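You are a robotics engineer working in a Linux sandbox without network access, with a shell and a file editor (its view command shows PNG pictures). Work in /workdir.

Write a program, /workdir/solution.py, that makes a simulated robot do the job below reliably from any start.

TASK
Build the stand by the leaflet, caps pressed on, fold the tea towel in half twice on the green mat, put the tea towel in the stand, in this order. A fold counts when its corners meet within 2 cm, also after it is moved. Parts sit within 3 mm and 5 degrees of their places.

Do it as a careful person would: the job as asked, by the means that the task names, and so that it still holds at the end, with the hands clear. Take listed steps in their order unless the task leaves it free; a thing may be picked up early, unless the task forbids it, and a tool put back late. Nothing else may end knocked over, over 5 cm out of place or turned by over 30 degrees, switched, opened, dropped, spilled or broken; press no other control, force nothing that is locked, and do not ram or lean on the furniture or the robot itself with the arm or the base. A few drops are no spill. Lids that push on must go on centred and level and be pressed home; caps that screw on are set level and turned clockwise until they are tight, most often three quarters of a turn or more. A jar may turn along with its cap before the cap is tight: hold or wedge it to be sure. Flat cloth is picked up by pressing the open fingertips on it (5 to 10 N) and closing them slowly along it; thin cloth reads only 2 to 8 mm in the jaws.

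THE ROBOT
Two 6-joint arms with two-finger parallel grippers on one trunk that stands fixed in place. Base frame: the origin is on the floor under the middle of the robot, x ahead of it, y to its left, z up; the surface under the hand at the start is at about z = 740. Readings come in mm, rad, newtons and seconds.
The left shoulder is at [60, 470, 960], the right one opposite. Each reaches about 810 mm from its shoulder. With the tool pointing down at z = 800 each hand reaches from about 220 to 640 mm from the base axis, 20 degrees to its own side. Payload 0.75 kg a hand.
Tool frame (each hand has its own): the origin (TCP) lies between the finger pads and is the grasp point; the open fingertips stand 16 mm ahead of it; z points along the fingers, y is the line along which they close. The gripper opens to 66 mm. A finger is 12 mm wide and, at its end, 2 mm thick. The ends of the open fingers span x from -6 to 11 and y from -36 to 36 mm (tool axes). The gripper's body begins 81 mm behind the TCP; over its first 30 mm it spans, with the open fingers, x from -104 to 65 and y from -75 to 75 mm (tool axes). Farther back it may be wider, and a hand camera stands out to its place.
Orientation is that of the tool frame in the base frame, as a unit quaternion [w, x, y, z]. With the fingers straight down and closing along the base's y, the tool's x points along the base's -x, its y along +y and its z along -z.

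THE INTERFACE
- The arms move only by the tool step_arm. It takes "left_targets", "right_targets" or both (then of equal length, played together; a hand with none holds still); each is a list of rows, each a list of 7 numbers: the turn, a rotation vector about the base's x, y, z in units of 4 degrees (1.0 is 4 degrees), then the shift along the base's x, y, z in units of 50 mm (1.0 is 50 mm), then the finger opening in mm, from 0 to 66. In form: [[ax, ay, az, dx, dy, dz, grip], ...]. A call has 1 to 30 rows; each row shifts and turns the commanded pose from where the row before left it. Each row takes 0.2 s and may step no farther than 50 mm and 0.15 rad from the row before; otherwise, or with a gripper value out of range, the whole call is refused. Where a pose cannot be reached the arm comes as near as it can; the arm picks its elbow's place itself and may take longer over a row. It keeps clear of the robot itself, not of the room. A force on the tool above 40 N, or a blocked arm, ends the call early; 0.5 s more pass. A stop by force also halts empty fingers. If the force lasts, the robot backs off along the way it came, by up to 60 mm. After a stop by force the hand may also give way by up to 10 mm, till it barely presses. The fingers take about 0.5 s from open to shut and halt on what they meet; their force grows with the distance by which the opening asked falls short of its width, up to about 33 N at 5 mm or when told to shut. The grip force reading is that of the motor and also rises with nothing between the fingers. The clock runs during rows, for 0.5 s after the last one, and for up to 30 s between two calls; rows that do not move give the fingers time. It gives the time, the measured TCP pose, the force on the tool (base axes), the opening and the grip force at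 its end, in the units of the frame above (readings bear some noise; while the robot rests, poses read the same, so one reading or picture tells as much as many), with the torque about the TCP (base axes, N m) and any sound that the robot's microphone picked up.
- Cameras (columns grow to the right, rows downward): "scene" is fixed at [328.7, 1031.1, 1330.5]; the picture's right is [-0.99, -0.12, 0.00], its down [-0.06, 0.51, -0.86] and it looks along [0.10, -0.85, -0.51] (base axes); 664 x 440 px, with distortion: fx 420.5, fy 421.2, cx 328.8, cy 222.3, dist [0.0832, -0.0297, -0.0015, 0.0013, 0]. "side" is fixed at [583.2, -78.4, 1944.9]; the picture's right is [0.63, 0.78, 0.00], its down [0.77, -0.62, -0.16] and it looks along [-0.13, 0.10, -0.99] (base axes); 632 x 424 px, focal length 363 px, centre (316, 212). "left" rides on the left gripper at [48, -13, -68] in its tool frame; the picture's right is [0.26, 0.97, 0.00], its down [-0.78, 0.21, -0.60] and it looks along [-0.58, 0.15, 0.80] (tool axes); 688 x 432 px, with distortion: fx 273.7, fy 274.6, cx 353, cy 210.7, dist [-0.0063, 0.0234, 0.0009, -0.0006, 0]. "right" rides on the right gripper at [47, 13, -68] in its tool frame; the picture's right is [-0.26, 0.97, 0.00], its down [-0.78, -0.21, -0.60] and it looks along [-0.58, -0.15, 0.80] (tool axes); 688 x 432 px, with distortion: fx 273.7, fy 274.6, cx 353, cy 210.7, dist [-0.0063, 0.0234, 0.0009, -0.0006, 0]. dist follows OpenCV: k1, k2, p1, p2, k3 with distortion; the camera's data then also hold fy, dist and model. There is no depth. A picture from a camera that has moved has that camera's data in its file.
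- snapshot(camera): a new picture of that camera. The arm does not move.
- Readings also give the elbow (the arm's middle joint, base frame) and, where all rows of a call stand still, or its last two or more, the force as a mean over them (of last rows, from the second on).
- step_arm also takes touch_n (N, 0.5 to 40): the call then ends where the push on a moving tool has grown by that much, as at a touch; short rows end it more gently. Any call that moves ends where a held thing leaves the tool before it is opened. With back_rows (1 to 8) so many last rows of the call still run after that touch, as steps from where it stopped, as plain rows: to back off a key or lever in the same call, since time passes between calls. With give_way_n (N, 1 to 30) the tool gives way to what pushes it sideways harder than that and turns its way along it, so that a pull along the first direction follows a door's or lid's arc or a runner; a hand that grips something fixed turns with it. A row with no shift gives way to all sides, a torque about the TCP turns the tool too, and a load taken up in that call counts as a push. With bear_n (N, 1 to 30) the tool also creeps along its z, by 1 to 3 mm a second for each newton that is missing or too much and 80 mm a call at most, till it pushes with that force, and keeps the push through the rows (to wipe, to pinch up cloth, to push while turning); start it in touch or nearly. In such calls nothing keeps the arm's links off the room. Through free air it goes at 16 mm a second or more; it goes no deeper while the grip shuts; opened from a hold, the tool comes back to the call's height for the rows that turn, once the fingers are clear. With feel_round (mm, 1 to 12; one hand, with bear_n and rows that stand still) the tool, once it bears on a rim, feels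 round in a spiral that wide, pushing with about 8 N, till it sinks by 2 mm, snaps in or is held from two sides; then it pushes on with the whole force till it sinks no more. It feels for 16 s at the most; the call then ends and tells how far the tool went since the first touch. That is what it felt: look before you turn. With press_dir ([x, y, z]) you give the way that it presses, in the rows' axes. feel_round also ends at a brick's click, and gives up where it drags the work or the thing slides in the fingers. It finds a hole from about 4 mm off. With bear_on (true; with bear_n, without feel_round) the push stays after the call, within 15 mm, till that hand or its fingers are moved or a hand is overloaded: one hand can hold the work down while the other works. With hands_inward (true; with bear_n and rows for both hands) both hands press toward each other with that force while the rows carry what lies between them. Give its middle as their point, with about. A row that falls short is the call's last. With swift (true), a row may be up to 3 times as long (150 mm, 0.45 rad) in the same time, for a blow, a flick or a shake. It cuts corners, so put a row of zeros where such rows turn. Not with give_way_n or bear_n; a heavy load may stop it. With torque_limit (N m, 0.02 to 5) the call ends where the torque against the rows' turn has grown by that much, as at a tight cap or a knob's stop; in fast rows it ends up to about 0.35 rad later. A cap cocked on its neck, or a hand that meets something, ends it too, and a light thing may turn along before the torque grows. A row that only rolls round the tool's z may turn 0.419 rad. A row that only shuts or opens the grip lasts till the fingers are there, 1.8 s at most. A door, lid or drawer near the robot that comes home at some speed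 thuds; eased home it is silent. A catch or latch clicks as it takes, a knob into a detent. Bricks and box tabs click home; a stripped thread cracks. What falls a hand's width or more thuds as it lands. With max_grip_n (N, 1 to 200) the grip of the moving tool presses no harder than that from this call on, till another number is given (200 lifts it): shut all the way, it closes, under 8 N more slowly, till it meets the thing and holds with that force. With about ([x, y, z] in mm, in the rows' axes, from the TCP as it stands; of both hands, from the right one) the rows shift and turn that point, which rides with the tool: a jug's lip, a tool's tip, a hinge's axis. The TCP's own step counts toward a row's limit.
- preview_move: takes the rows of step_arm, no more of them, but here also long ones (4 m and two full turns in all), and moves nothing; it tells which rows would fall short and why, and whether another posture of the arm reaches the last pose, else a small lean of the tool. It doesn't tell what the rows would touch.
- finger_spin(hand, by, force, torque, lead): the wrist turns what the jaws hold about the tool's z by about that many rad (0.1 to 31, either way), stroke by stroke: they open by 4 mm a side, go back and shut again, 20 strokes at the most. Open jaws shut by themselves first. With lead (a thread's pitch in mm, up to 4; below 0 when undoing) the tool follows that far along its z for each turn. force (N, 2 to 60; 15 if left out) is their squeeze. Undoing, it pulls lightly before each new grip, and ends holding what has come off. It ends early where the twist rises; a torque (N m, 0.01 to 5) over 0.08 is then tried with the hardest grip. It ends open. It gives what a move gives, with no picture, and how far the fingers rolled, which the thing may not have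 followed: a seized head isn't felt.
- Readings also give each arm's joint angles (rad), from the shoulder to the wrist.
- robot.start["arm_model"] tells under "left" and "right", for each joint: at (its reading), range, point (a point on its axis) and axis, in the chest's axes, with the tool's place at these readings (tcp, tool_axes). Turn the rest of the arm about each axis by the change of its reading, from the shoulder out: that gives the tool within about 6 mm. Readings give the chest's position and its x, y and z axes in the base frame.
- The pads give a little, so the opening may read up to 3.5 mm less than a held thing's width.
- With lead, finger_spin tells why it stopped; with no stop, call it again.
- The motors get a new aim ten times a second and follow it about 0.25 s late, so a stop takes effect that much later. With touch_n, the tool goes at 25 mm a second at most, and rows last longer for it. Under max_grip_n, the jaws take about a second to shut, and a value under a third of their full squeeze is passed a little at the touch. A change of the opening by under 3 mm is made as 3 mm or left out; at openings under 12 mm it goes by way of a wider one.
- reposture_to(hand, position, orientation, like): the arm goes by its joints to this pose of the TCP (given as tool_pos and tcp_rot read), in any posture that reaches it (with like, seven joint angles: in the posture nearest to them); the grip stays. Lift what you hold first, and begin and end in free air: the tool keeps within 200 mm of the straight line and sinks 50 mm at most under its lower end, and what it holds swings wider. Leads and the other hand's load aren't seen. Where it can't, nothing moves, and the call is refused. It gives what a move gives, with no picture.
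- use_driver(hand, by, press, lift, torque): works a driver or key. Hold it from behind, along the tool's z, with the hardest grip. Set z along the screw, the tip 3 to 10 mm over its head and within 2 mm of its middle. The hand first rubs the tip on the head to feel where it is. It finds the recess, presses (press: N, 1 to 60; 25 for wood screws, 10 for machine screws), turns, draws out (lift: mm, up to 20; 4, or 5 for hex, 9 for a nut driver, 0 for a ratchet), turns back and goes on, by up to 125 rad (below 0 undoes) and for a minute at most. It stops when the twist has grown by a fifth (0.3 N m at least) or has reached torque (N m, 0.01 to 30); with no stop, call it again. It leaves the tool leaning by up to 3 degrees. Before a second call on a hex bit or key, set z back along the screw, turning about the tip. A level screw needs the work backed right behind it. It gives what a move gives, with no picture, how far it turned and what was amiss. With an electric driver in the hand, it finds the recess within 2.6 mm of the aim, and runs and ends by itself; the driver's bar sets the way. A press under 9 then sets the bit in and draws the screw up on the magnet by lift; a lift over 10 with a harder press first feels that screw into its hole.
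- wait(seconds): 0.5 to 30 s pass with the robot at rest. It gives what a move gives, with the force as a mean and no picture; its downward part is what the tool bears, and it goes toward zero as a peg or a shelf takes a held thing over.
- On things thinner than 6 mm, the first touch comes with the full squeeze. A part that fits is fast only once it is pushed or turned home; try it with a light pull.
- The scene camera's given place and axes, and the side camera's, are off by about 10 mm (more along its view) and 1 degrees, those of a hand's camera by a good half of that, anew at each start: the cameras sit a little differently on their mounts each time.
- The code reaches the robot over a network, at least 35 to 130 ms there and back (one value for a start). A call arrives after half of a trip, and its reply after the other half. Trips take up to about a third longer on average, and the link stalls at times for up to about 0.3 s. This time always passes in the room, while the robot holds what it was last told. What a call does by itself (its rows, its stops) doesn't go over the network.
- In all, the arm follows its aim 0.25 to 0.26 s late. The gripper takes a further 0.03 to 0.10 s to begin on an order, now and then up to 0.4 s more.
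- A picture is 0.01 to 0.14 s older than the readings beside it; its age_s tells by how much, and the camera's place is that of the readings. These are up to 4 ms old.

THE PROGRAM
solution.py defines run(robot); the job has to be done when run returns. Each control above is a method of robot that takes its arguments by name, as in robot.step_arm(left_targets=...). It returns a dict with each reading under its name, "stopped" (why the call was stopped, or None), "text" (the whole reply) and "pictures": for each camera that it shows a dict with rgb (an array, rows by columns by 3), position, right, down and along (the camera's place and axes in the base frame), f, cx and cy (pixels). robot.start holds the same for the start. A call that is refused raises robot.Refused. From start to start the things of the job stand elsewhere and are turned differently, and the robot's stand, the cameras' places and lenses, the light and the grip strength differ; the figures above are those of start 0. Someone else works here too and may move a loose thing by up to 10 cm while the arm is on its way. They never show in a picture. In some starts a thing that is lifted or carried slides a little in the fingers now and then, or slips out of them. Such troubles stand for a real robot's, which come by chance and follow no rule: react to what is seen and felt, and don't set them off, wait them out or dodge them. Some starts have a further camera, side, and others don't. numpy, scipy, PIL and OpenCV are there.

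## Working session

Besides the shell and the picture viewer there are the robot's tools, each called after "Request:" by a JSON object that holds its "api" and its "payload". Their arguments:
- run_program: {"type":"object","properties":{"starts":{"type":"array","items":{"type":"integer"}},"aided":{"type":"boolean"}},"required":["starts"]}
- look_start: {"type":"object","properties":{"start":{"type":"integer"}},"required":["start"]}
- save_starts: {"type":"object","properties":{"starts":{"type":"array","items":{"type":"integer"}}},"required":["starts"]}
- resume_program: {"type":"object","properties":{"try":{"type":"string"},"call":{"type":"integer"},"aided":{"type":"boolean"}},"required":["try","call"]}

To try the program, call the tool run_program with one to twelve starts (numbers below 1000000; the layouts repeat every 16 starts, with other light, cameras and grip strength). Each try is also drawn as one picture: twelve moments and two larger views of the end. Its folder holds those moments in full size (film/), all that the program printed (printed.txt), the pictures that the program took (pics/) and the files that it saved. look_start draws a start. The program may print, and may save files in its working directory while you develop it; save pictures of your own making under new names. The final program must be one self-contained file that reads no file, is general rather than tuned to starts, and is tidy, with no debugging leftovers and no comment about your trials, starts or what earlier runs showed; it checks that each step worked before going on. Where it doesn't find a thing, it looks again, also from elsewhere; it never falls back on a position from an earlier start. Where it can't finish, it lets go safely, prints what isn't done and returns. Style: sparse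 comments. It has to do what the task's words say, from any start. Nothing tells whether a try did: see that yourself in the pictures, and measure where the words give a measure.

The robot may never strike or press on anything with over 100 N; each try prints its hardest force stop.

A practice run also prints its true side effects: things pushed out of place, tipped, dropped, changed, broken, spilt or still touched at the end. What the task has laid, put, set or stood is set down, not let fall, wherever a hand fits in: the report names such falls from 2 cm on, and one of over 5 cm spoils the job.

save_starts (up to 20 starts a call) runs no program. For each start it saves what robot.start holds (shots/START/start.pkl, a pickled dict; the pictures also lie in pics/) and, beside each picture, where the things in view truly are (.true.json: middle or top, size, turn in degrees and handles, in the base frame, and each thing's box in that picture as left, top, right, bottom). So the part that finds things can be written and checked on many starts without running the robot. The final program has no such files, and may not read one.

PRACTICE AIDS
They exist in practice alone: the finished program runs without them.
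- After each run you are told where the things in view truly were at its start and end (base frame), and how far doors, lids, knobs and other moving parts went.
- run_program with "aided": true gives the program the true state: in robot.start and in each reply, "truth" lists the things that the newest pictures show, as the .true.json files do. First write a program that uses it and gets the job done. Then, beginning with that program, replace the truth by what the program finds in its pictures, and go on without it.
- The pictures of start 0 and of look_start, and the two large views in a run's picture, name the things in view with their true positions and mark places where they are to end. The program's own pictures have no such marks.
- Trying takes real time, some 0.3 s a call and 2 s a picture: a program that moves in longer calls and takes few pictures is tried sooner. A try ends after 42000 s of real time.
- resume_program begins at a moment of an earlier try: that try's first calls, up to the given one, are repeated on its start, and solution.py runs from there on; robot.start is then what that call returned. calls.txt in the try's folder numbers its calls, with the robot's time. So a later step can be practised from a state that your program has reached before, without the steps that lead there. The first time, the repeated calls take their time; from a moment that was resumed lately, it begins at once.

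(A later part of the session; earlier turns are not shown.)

```bash
cd /workdir && for s in 1 6; do awk '/BUILT 7/{f=1} f' runs/032_start$s/log.txt | grep -v "home\|^  File\|^    [a-z~]" | cut -c1-140 | head -30; done; awk '/BUILT 8/{f=1} f' runs/032_start12/log.txt | grep -v "home\|shot\|settle" | cut -c1-140 | head -20;  grep -h "pivot" -A0 runs/032_start{1,6}/log.txt | awk '{printf "%s ", $2}'
```

```text
BUILT 7 1.0
   shot 401 left bar t 710.8 [710.3 321.2 862.5]
BAR short slat [746.68 314.59 736.44] 76.76 0.92 1
DRAG [746.68 314.59 747.44] 15
      settle [-0.39  0.53  0.28 -0.08  0.15 -0.01]
   shot 410 left bar t 724.8 [694.8  325.27 865.67]
BAR short slat [730.3  317.84 736.5 ] 82.69 0.94 1
DRAG [730.31 317.85 747.5 ] 30
      settle [ 0.13  0.9  -0.04 -0.04  0.11 -0.08]
   shot 419 left bar t 738.7 [682.08 328.22 867.61]
BAR short slat [708.25 321.43 736.61] 87.03 0.94 1
      settle [ 0.85 -1.41  0.73 -0.08 -0.39  0.21]
      settle [-3.42 -0.02 -3.85  0.19  0.83 -0.36]
      settle [ 2.36 -0.1   1.51 -0.12 -0.46  0.05]
      settle [ 2.94  0.03  3.32 -0.32 -0.94  0.1 ]
      settle [ 1.74 -0.08  1.08 -0.39 -0.37  0.15]
TAKE left short slat 0.0 [ 0.35 -7.83 25.92] [-4.03 23.62]
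Traceback (most recent call last):
<run_path>.Trouble: the left hand missed a short slat

BUILT 7 1.0
   shot 421 left bar t 693.0 [672.05 515.12 870.98]
BAR short slat [676.38 520.26 738.33] 80.07 0.93 1
      settle [-1.49 -1.08 -0.39  0.4   0.45 -0.49]
      settle [-1.79  0.32 -2.8   0.41  0.61 -0.42]
      settle [ 0.69  0.78 -1.22 -0.09 -0.08 -0.05]
      settle [-0.03 -0.61 -1.53 -0.33  0.02 -0.  ]
      settle [ 1.49 -0.54  1.31  0.24 -0.27 -0.27]
TAKE left short slat 0.0 [ 0.65  0.29 19.81] [-2.51 -9.67]
Traceback (most recent call last):
<run_path>.Trouble: the left hand missed a short slat

BUILT 8 1.0
   board [ 501.97 -651.44  739.62] 0.87837034 0.28
BAR price board [ 501.97 -651.44  739.62] 9.99 0.88 1
TAKE right price board 6.8 [-2.6  -1.61 47.74] [-0.  0.]
HELD [-2.6   0.03 47.74] -0.01 [0.36 0.  ] 0.67639184
      pivot -6.44 0.82
   check 0.8998075 [-0.16  0.26  0.11]
      pivot -5.84 0.94
STAND [ 463.72 -464.62  751.67] 9.91 0.69676584 moved [-0.09  0.04 -0.15] [-0.01  0.01 -0.01]
   board [ 498.55 -654.73  739.58] 0.8753425 0.31
BAR price board [ 498.55 -654.73  739.58] 10.16 0.88 1
TAKE right price board 6.8 [-1.7  -0.94 47.46] [-0.  0.]
HELD [-1.7   0.05 47.46] 0.01 [0.38 0.  ] 0.69956946
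      pivot -6.36 0.81
   check 0.8769687 [-0.37  0.48  0.15]
      pivot -6.68 0.93
STAND [ 463.87 -464.97  751.84] 9.95 0.770329 moved [ 0.08 -0.37  0.17] [ 0.02 -0.01  0.04]
   board [ 499.52 -656.42  740.21] 0.90316814 0.31
BAR price board [ 499.52 -656.42  740.21] 10.12 0.9 1
TAKE right price board 6.8 [-2.23 -0.66 47.56] [-0.  0.]
-0.04  -0.2  -0.2  -0.48  0.08  0.04  -0.0  -0.56  -0.36  -0.4  -0.68  -1.48  0.24  0.12  -0.32  -2.08  -0.08  -0.16  -0.32  -1.24  -0.56  -0.96  0.04  -0.2  0.04  -0.52  0.04  -0.2  -0.92  -1.88  0.04  -0.04  -0.28  -1.24  0.08  0.08  0.28  -0.52  0.2  0.12  -0.08  -0.92  0.12  0.04  0.4  -0.36  -0.04  -0.08  -0.12  -0.64  -0.04  0.64  -0.04  -0.08  1.8  1.0  0.12  0.04  -0.08  -0.76 
```

```bash
cd /workdir/dev && cat > t10.py <<'E'
from lib import *
ims=[];lab=[]
def add(run,sel):
    for s in sel(shots(run)): ims.append(s.rgb); lab.append('%s %d %s'%(run,s.n,s.tag))
add('032_start8',lambda S:[s for s in S if s.tag=='bar'][-4:-2])
add('032_start12',lambda S:[[s for s in S if s.tag==t][-1] for t in('ref','hover')])
add('032_start1',lambda S:[s for s in S if s.tag=='bar'][-3::2])
add('032_start6',lambda S:[s for s in S if s.tag=='bar'][-1:]+[s for s in S if s.tag=='bar' and s.arm.name=='right'][-1:])
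grid(ims,labels=lab)
E
python3 t10.py
```

```text
(no output)
```

View /workdir/view/a.png

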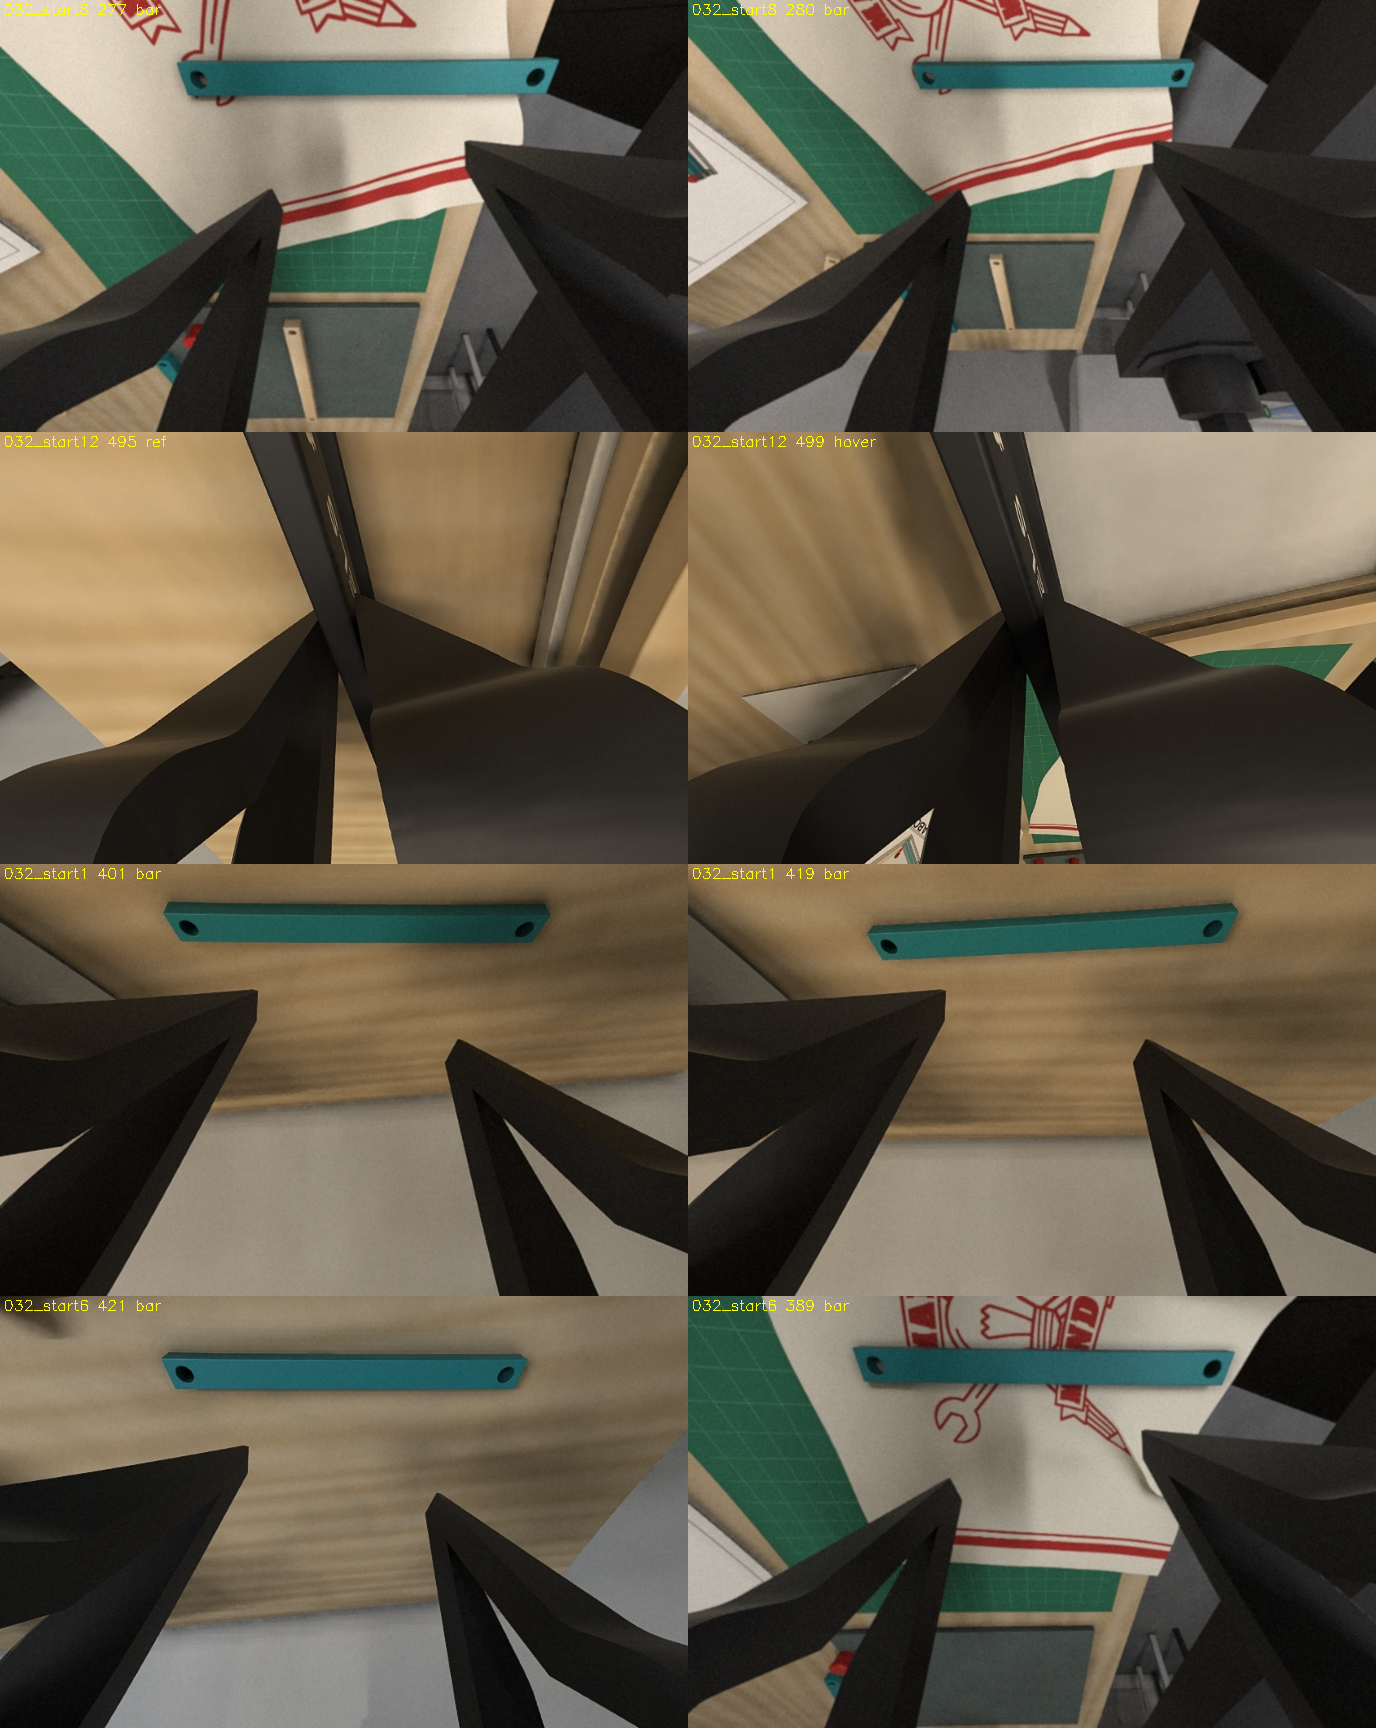

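```bash
cd /workdir/dev && cat > t10.py <<'E'
from lib import *
ims=[];lab=[]
ch=Chart((150,-250),(700,420),2.0)
for run in('032_start0','032_start6'):
    S=shots(run)
    sel=[S[9]]+[s for s in S if s.tag=='bar' and s.arm.name=='right'][1:6]
    for s in sel:
        im=lookup(s.rgb*s.clear[...,None],ch.pixels(s,741)); ims.append(np.ascontiguousarray(im.transpose(1,0,2)[::-1,::-1])); lab.append('%s %d %s'%(run,s.n,s.tag))
grid(ims,labels=lab,cols=4)
E
python3 t10.py
```

```text
(no output)
```

View /workdir/view/a.png

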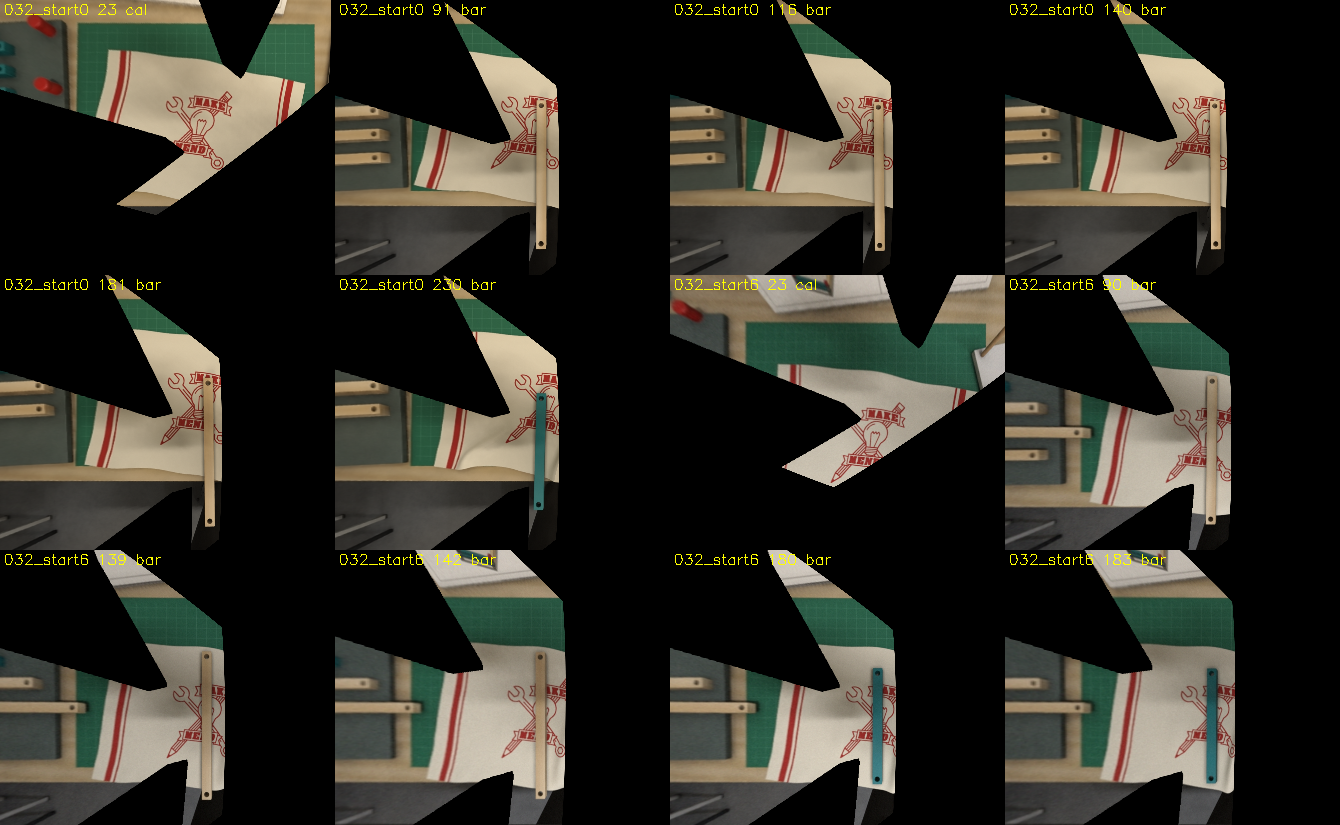

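```bash
cd /workdir/dev && cat > t15.py <<'E'
from lib import *
S=[s for s in shots('032_start8') if s.n in(277,280)]
ch=Chart((130,-220),(570,220),1.0)
for s in S:
    H=find_holes(s,ch,756); print(s.n,[(c,p.round(1).tolist()) for c,p in H])
    for g in slat_guesses(s,SHORT,[p for c,p in H if c==TEAL]):
        sp=np.array([2,2,2,0.1,0.5,1])
        p,u=fit(SHORT.shape,g,[s],sp); q,v=fit(SHORT.shape,p,S,sp); print('  ',xyy(g),xyy(p),u,xyy(q),v)
s=S[0]; p=find_slats([s],(130,-220),(570,220)); p=[x for x in p if x[0] is SHORT][0][1]
im=draw_fit(cv2.resize(s.rgb,None,fx=3,fy=3,interpolation=cv2.INTER_CUBIC),SHORT.shape,p,s)
grid([im[120:340,480:1750]])
E
python3 t15.py
```

```text
277 [(3, [247.0, 0.0, 756.0]), (3, [444.0, 0.0, 756.0])]
   [345.37   0.49 742.33   0.  ] [345.26   0.98 741.97   0.07] 0.76989084 [346.13   0.94 743.34   0.09] 0.7208716
   [343.95   0.91 740.     0.  ] [345.19   0.99 741.93   0.06] 0.7699308 [346.11   0.92 743.4    0.07] 0.71787333
   [349.44  -0.73 749.     0.  ] [350.26  -1.11 749.99   0.04] 0.74914116 [349.92  -1.01 749.36   0.02] 0.7735291
   [346.58   2.66 740.   179.  ] [ 345.25    1.    741.93 -179.95] 0.7558249 [ 346.18    0.89  743.53 -179.96] 0.72438186
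   [341.96   1.02 749.   179.  ] [341.4    0.27 748.81 179.27] 0.3947021 [ 341.52   -0.92  749.07 -179.84] 0.6932102
280 [(3, [247.0, 0.0, 756.0]), (3, [446.0, 2.0, 756.0]), (5, [454.0, 105.0, 756.0]), (5, [465.0, 110.0, 756.0]), (5, [478.0, 117.0, 756.0])]
   [346.45   1.44 743.88   0.58] [346.49   1.62 742.31   0.01] 0.9014501 [346.23   0.9  743.48   0.08] 0.7188814
   [344.58   1.92 740.     0.  ] [346.37   1.73 742.02  -0.01] 0.90070975 [346.17   0.94 743.36   0.09] 0.7181063
   [348.94  -1.53 749.     0.  ] [349.35  -0.62 747.95  -0.07] 0.79855895 [349.74  -0.94 749.04   0.01] 0.77143145
   [348.     4.84 740.   179.5 ] [347.28   4.11 740.04 178.88] 0.39515176 [346.43   3.34 739.97 178.93] 0.3287978
   [344.41   1.3  749.   179.5 ] [344.     0.2  748.67 179.24] 0.44362012 [ 344.22   -0.83  748.35 -179.96] 0.7356539
```

View /workdir/view/a.png

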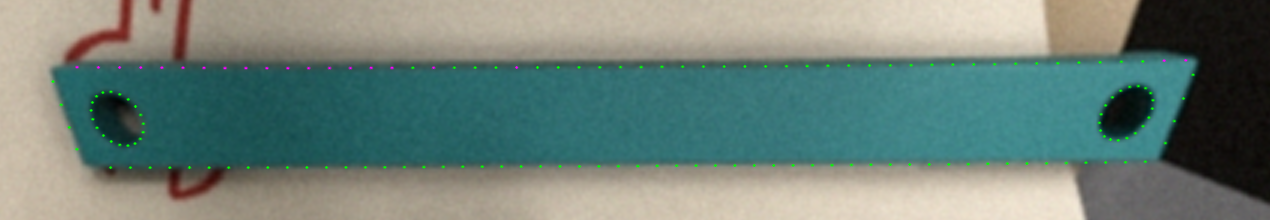

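```bash
cd /workdir && python3 - <<'E'
p='/workdir/src/e_find.py'; s=open(p).read()
s=s.replace("""    for shot in shots:
        holes = find_holes(shot, chart, TRAY + 7)
        for bar in (LONG, SHORT):""","""    every = {shot: find_holes(shot, chart, TRAY + 7) for shot in shots}
    marks = {shot: shot.project([spot for _, spot in holes]) for shot, holes in every.items() if holes}
    for shot, holes in every.items():
        for bar in (LONG, SHORT):""")
s=s.replace("""                    found.append((bar, pose, support * np.sqrt(np.mean(colours.any(0)))))""","""                    matched = sum(any(norm(pixels - other.project(hole), axis=1).min() < 4 for other, pixels in marks.items())
                                  for hole in apply(pose, bar.holes))
                    found.append((bar, pose, support * np.sqrt(np.mean(colours.any(0))) * (0.6 + 0.2 * matched)))""")
s=s.replace("14 if merit > 0.85 else 24","14 if merit > 0.7 else 24")
a=s.index('def pivot_in_hand'); b=s.index('def find_stand(')
s=s[:a]+'''def pivot_in_hand(shot, bar, held):
    """How far a held bar has turned between the pads, going by its far hole or the edges of its sign."""
    if bar is BOARD:
        pose, _ = fit(bar.shape, shot.tool @ held, [shot], np.array([0.01, 0.1, 0.01, 0.01, 5, 0.01]))
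        say('      pivot', float(deg(turn_of(inverse(shot.tool) @ pose @ inverse(held))[1])), _)  #dev
        return turn_of(inverse(shot.tool) @ pose @ inverse(held))[1]
    angles = rad(np.arange(-10, 10, 0.04))
    line = [[-np.sign(held[0, 0]) * (bar.span / 2 + x), y, SLAT_HEIGHT] for x in range(-9, 10) for y in (-1.5, 0, 1.5)]
    pixels = shot.project([apply(shot.tool @ pivoted(held, angle), line) for angle in angles])
    shades = lookup(shot.smooth[..., 1], pixels).reshape(len(angles), -1, 3).mean(2) + 5
    depth = shades[:, 5:14].mean(1) / np.minimum(shades[:, :4].mean(1), shades[:, 15:].mean(1))
    say('      pivot', float(deg(angles[depth.argmin()])), float(depth.min()))  #dev
    return angles[depth.argmin()]


'''+s[b:]
open(p,'w').write(s)

p='/workdir/src/b_arm.py'; s=open(p).read()
s=s.replace("""        away = arm.reading_for(shifted(pose, 14 * UP + 3.5 * out)) - want
        away[SIDEWAYS] = rad([0.6, 0.8, 1.0])
""","""        away = rad([0.6, -1.2, -1.3, 0.8, 2.5, 1.0])
""")
open(p,'w').write(s)

p='/workdir/src/f_hand.py'; s=open(p).read()
s=s.replace("""        self.settle(arm, within=1.2)
        self.move(arm, pose, speed=50)
        return self.jaws(arm, 0)
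""","""        self.settle(arm, within=2.5, tries=2)
        self.lower(arm, pose)
        return self.jaws(arm, 0)

    def lower(self, arm, pose):
        \"\"\"Comes down to pose, the last of the way by the readings.\"\"\"
        self.move(arm, raised(pose, 5), speed=50)
        for _ in range(2):
            left = arm.pose[2, 3] - pose[2, 3]
            if left > 1.2:
                self.sink(arm, [raised(arm.goal, -min(left - 0.3, 7))], arm.aim - arm.reading_for(arm.goal), 4.0)
""")
open(p,'w').write(s)

p='/workdir/src/g_build.py'; s=open(p).read()
s=s.replace("if bar is BOARD else 2])","if bar is BOARD else 3.5])")
s=s.replace("""        self.travel(arm, *by_way_of, raised(tool, height - pose[2, 3]), raised(tool, 12), height=height + (tool - pose)[2, 3])
        self.move(arm, raised(tool, -1), speed=30)""","""        self.travel(arm, *by_way_of, raised(tool, height - pose[2, 3]), raised(tool, 20), height=height + (tool - pose)[2, 3])
        self.lower(arm, tool)""")
s=s.replace("if merit > (0.55 if bar is BOARD else 0.85):","if merit > (0.55 if bar is BOARD else 0.7):")
a=s.index('    def bring_near'); b=s.index('    def pass_slat')
s=s[:a]+'''    def bring_near(self, bar, pose):
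        """Drags a slat that lies beyond a good grip toward the robot, as far as the table is bare."""
        arm = self.left
        centre = apply(pose, [0, 0, SLAT_HEIGHT])
        heading = arm.natural_heading(centre)
        heading += wrap(bearing(pose[:, 1]) - heading, np.pi)
        ahead = toward(heading)
        shot = self.look(arm, centre - 125 * ahead, heading, 260, 4, 4, 'lane')
        lanes = [spine(bar, shifted(pose, -step * ahead - SLAT_HEIGHT * UP)) for step in range(25, 130, 5)]
        by = -max(10 + 5 * np.cumprod([share_of(WOOD, lane, [shot]) > 0.9 for lane in lanes]).sum(), 20) * ahead
        say('DRAG', centre, by)  #dev
        self.drag(arm, centre + 2 * ahead, heading, by)
        return shifted(pose, by)

'''+s[b:]
s=s.replace("self.bring_near(bar, pose, shot)","self.bring_near(bar, pose)")
s=s.replace("""        for _ in range(2):
            grip = leaned""","""        for _ in range(3):
            grip = leaned""")
a=s.index('    def mount'); b=s.index('    def measure_cap')
s=s[:a]+'''    def mount(self, bar, spot, held, zero):
        """Threads the held bar on its two dowels and lowers it to its place; False if it is still in the hand."""
        arm, first, ends = self.right, held, bar.holes * [1, 1, 0]
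        tool = self.stand @ spot @ inverse(held)
        if bar is not BOARD and tool[:3, 0] @ toward(handy(arm, tool[:3, 3], heading_of(tool))) > 0:
            spot = spot @ HALF_TURN
        tops = np.where(apply(spot, ends)[:, 0] > 0, WOOD_TOP, RED_TOP)
        entry = frame([0, 0, tops.mean() - spot[2, 3]], ry((tops[0] - tops[1]) / bar.span))

        def in_hand(tag):
            return pivoted(first, pivot_in_hand(self.shoot(arm, tag), bar, first) - zero)

        def heights():
            return apply(inverse(self.stand) @ arm.pose @ held, ends)[:, 2]

        for attempt in range(3):
            if attempt or not self.stand_stays(bar, held):
                self.measure_stand(bar, held)
            place = self.stand @ spot
            place = shifted(place, rz(arm.natural_heading(place[:3, 3])) @ PECKS[self.misses % len(PECKS)])
            aim = place @ entry @ inverse(held)
            self.travel(arm, raised(aim, 20), height=BASE + WOOD_TOP + 20 + held[2, 3])
            if norm(turn_of(in_hand('hover') @ inverse(held))) > rad(0.8 if bar is BOARD else 0.4):
                say('SLID')  #dev
                return False
            bias = self.home_in(arm, raised(aim, 5), within=0.45)
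            reached = arm.goal @ held @ inverse(entry)
            at = (apply(inverse(self.stand @ spot @ entry) @ arm.pose @ held, ends) - ends).ravel()  #dev
            stopped = self.sink(arm, [raised(arm.goal, aim[2, 3] - 7 - arm.goal[2, 3])], bias, 2.5)
            if not stopped and heights().mean() > tops.mean() - 4.5:
                self.press(arm, [6, 10], tops.mean() - 5 + aim[2, 3] - (aim @ held)[2, 3] + self.stand[2, 3])
            held = in_hand('engaged')
            say('PECK', bar.name, PECKS[self.misses % len(PECKS)], heights() - tops, at, (apply(inverse(self.stand @ spot @ entry) @ arm.pose @ held, ends) - ends).ravel())  #dev
            if not stopped and (heights() < tops - 2.5).all():
                seat = frame(at_height(reached[:3, 3], place[2, 3]), rz(bearing(reached[:, 0]))) @ inverse(held)
                self.sink(arm, [raised(seat, max(tops.mean() - spot[2, 3] - 22, 2)), raised(seat, -2)], bias, 3.0)
                if heights().mean() > spot[2, 3] + 2:
                    self.press(arm, [6, 10], seat[2, 3] + 1)
                say('SEAT', heights() - spot[2, 3], arm.force, (inverse(self.stand @ spot) @ arm.pose @ held)[:3, 3])  #dev
                if heights().mean() < spot[2, 3] + 3.5:
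                    self.let_go(arm)
                    return True
            self.misses += 1
            self.move(arm, raised(arm.goal, BASE + WOOD_TOP + 22 + held[2, 3] - arm.goal[2, 3]), speed=60)
            held = in_hand('lifted')
            if norm(turn_of(held @ inverse(first))) > rad(5):
                break
        return False

    def add(self, bar, spot):
        self.misses = 0
        guess = self.board if bar is BOARD else self.pass_slat(bar)
        for _ in range(6):
            held, zero = self.take_to_mount(bar, guess)
            if self.mount(bar, spot, held, zero):
                self.built.append((bar, spot))
                shots = self.measure_stand()
                say('BUILT', len(self.built), float(share_of(bar.colour, spine(bar, self.stand @ spot), shots)), 'call', self.calls)  #dev
                return
            if bar is BOARD:
                self.put(self.right, held, guess, BASE + WOOD_TOP + 22)
            else:
                guess = self.lay_on_swap(self.right, bar, held, BASE + WOOD_TOP + 22)
        raise Trouble(f'a {bar.name} does not go on its dowels')

'''+s[b:]
s=s.replace("PECKS = ((0, 0), (0, 0), (2, 0), (-2, 0), (1, 1.7), (-1, -1.7), (1, -1.7), (-1, 1.7))",
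"PECKS = np.array([[-0.5, 0, 0], [-0.5, 0, 0], [-2.2, 0, 0], [0, 1.7, 0], [0, -1.7, 0], [1.5, 0, 0], [-2, 2, 0], [-2, -2, 0]])")
a=s.index('    def press'); b=s.index('    def add_cap')
press='''    def press(self, arm, forces, floor):
        """Pushes straight down with each force in turn, following what gives way until the tool is down to floor."""
        for force in forces:
            arm.goal = frame(at_height(arm.goal[:3, 3], arm.pose[2, 3]), arm.goal[:3, :3])
            if arm.goal[2, 3] < floor:
                break
            aim = arm.pushing(arm.reading_for(arm.goal), force)
            stopped = self.send({arm: [(arm.aim + aim) / 2, aim, aim]})
            say('   press', force, (arm.pose - arm.goal)[:3, 3], deg(turn_of(arm.pose @ inverse(arm.goal))), arm.force)  #dev
            if stopped:
                self.resync(arm, arm.pose)
                break

'''
s=s[:a]+s[b:]
s=s.replace("self.press(arm, [3, 6, 10, 14, 18, 22, 26, 26])","self.press(arm, [3, 6, 10, 14, 18, 22, 26, 26], 0)").replace("self.press(arm, [3])","self.press(arm, [3], 0)")
open(p,'w').write(s)
p='/workdir/src/f_hand.py'; s=open(p).read()
s=s.replace("    def drag(",press+"    def drag(")
open(p,'w').write(s)

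p='/workdir/dev/devtools.py'; s=open(p).read()
s+='''
def log_of(run):
    out = []
    with open(f'/workdir/runs/{run}/log.pkl', 'rb') as f:
        while True:
            try: out.append(pickle.load(f))
            except Exception: return out

def resumed_job(cls, robot, runs, built=None):
    """runs: the chain of runs; the first holds the calibration."""
    class R:
        start = pickle.load(open(f'/workdir/shots/{int(runs[0].split("start")[1]) % 16}/start.pkl', 'rb'))
    job = cls(R); job.robot = robot
    job.note(robot.wait(seconds=0.5)); load_cal(job, runs[0])
    E = log_of(runs[0])
    for arm in job.arms:
        arm.aim = arm.read.copy(); arm.grip = 0 if arm.opening < 25 else min(66, arm.opening)
        o, arm.opening = arm.opening, 66
        balance(arm, [Shot(e[4], arm) for e in E if e[0] == 'shot' and e[2] == 'cal' and e[3] == arm.name], MIDDLE); arm.opening = o
    E = [e for run in runs for e in log_of(run) if e[0] == 'stand' and (built is None or e[3] <= built)]
    job.stand, job.built = E[-1][2], LEAFLET[:E[-1][3]]
    job.board = raised(job.stand @ frame([0, -190, 0]), TABLE - BASE)
    for arm in job.arms: job.resync(arm, raised(arm.pose, 5))
    return job
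'''
open(p,'w').write(s)
E
cd dev; python3 t15.py | head -3; python3 t12.py | cut -c1-220; python3 t8.py 024_start0 032_start3 032_start12 032_start8| cut -c1-220
cat > t16.py <<'E'
from lib import *
sol.say=print
for run in('032_start12','032_start3'):
  S=[s for s in shots(run) if s.tag in('ref','hover')][-6:]
  for s in S:
    held=frame([-2.3,0,47.7],ry(np.pi))
    if s.tag=='ref':
        p,_=fit(BOARD.shape,s.tool@held,[s],np.array([0.01,1,0.1,0.1,0.1,0.5])); h=inverse(s.tool)@p
    pivot_in_hand(s,BOARD,h); pivot_in_hand(s,BOARD,pivoted(h,rad(2)))
sh=np.array([60,-470.])
for k in range(16):
    t=[t for t in truth_things(k) if t['name']=='stand' and 'centre' in t][0]; c=np.array(t['centre'][:2])+130*toward(rad(t['yaw']+90))[:2]; print(k,int(norm(c-sh)),end='; ')
E
python3 t16.py; grep -n "BUILT 2" -B3 ../runs/032_start0/log.txt | cut -c1-60; grep "BUILT 8" -B3 ../runs/032_start{3,12}/log.txt | cut -c1-80
```

```text
277 [(3, [247.0, 0.0, 756.0]), (3, [444.0, 0.0, 756.0])]
   [345.37   0.49 742.33   0.  ] [345.26   0.98 741.97   0.07] 0.76989084 [346.13   0.94 743.34   0.09] 0.7208716
   [343.95   0.91 740.     0.  ] [345.19   0.99 741.93   0.06] 0.7699308 [346.11   0.92 743.4    0.07] 0.71787333
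60 right 4 [] 0.2
78 left 34 [('l', 296.9, 311.6, 748.1, 0.99), ('l', 386.3, 317.4, 741.3, 0.66), ('s', 475.4, 352.0, 739.6, 0.64), ('l', 337.3, 310.3, 751.0, 0.37)] 1.1
91 right 14 [('l', 343.5, 0.8, 740.3, 0.89), ('l', 338.9, 309.4, 748.5, 0.77), ('l', 424.2, 311.1, 747.4, 0.76), ('l', 381.5, 310.2, 748.0, 0.76)] 0.5
118 left 12 [('l', 339.7, 312.2, 748.0, 0.99), ('s', 561.9, 214.5, 741.4, 0.67), ('l', 429.5, 318.2, 740.9, 0.66), ('s', 474.3, 351.7, 739.3, 0.61), ('l', 383.3, 317.4, 741.7, 0.39)] 0.4
131 right 12 [('l', 346.0, 0.6, 742.1, 0.88), ('l', 382.6, 315.0, 749.6, 0.76), ('l', 425.7, 315.6, 749.3, 0.76)] 0.4
157 left 13 [('s', 467.3, 354.6, 746.9, 0.98), ('s', 638.0, 428.2, 738.8, 0.6)] 0.5
173 right 6 [('s', 344.1, 3.2, 741.8, 0.83), ('l', 425.4, 315.2, 749.2, 0.76), ('l', 382.5, 315.0, 749.1, 0.76)] 0.3
176 right 6 [('s', 344.1, 2.6, 742.0, 0.93), ('l', 425.2, 315.0, 749.2, 0.76), ('l', 382.2, 314.9, 749.0, 0.74)] 0.3
204 left 13 [('s', 554.9, 214.6, 748.0, 0.97), ('s', 745.5, 314.0, 739.1, 0.54)] 0.5
220 right 4 [('s', 346.5, 0.2, 742.0, 0.86), ('l', 382.5, 315.2, 749.3, 0.77), ('l', 425.5, 315.2, 749.4, 0.77)] 0.2
247 left 4 [('l', 382.6, 313.0, 748.1, 0.99), ('l', 423.2, 312.5, 749.5, 0.37)] 0.2
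263 right 7 [('l', 344.5, 2.6, 741.4, 0.88), ('l', 425.1, 314.0, 748.8, 0.76)] 0.3
[0.06 0.07 0.07 0.08]
[0.06 0.06 0.07 0.07]
024_start0 5.5s l(294,100,748)0.36 l(329,430,747)0.99 l(372,433,746)0.99 l(415,435,746)0.99 l(458,437,747)0.99 s(498,479,746)0.97 s(541,481,746)0.97 s(585,484,745)0.96 s(630,517,745)0.95
    truth l(328,432,754) l(371,435,754) l(414,437,754) l(457,440,754) s(497,482,754) s(540,484,754) s(583,486,754) s(628,520,754)
032_start3 3.8s l(278,445,749)0.99 l(321,445,749)0.99 l(364,446,748)0.99 l(407,446,749)0.99 s(449,486,749)0.95 s(492,486,748)0.95 s(535,486,748)0.94 s(614,514,745)0.78
    truth l(285,445,754) l(328,445,754) l(371,445,754) l(413,445,754) s(456,485,754) s(499,485,754) s(542,485,754) s(621,513,751)
032_start12 5.6s l(310,460,739)0.40 l(316,298,740)0.99 l(393,343,750)0.99 l(435,349,750)0.99 l(478,354,750)0.99 s(515,399,750)0.97 s(558,405,750)0.97 s(600,410,750)0.96 s(683,384,746)0.78
    truth l(315,302,745) l(391,348,754) l(434,354,754) l(476,360,754) s(513,406,754) s(555,412,754) s(597,418,754) s(680,393,751)
032_start8 8.0s l(298,394,750)0.99 l(340,394,750)0.99 l(426,393,750)0.98 s(470,432,749)0.96 s(514,460,750)0.96 s(555,431,749)0.95 s(599,431,749)0.95 l(745,375,740)0.92
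    truth l(285,395,754) l(328,395,754) l(413,395,754) s(456,435,754) s(500,463,754) s(542,435,754) s(585,435,754) l(731,380,745)
      pivot 0.004720647321938056 0.68768555
      pivot -1.9647808751726685 0.70017356
      pivot -0.019822963981493656 0.66713303
      pivot -1.9274271917504167 0.6871288
      pivot 0.11015425681851557 0.6575773
      pivot -1.8070650038756597 0.7046394
      pivot -0.09795557058051237 0.6598313
      pivot -1.9297099802748912 0.6664555
      pivot -0.023976439686592486 0.68046343
      pivot -2.0110898433309137 0.66915
      pivot 0.57146987883647 0.67185885
      pivot -1.4148480181038066 0.710674
      pivot -0.39588843824564557 0.6494669
      pivot -2.4015227120362397 0.59617376
      pivot -1.975004812856997 0.7650105
      pivot -4.038656640838045 0.7765497
      pivot -0.31157344654378216 0.6479308
      pivot -2.2612566630919133 0.588707
      pivot -1.027262684310944 0.6190458
      pivot -2.975199740986002 0.64162683
      pivot -0.6843580057031678 0.6616382
      pivot -2.7339258574452354 0.6319569
      pivot -1.3446064943359817 0.7004927
      pivot -3.3703521707362714 0.6865279
0 577; 1 486; 2 573; 3 496; 4 521; 5 570; 6 528; 7 514; 8 507; 9 579; 10 514; 11 538; 12 549; 13 497; 14 511; 15 561; 146-   shot 213 right stand t 367.0 [ 382.43 -267.57  947.  
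147-   shot 215 right stand t 371.0 [ 579.51 -446.26  942.22
148-STAND [ 496.75 -346.62  750.35] -7.33 0.7013874 moved [-
149:BUILT 2 1.0
../runs/032_start3/log.txt-   shot 558 right stand t 893.9 [ 272.43 -246.43  949
../runs/032_start3/log.txt-   shot 560 right stand t 897.7 [ 481.24 -410.91  948
../runs/032_start3/log.txt-STAND [ 394.71 -315.2   753.12] -3.97 0.74266785 move
../runs/032_start3/log.txt:BUILT 8 1.0
--
../runs/032_start12/log.txt-   shot 431 right stand t 713.7 [ 328.61 -426.43  94
../runs/032_start12/log.txt-   shot 433 right stand t 717.6 [ 571.43 -536.71  94
../runs/032_start12/log.txt-STAND [ 463.82 -464.64  751.82] 9.92 0.80529344 move
../runs/032_start12/log.txt:BUILT 8 1.0
```

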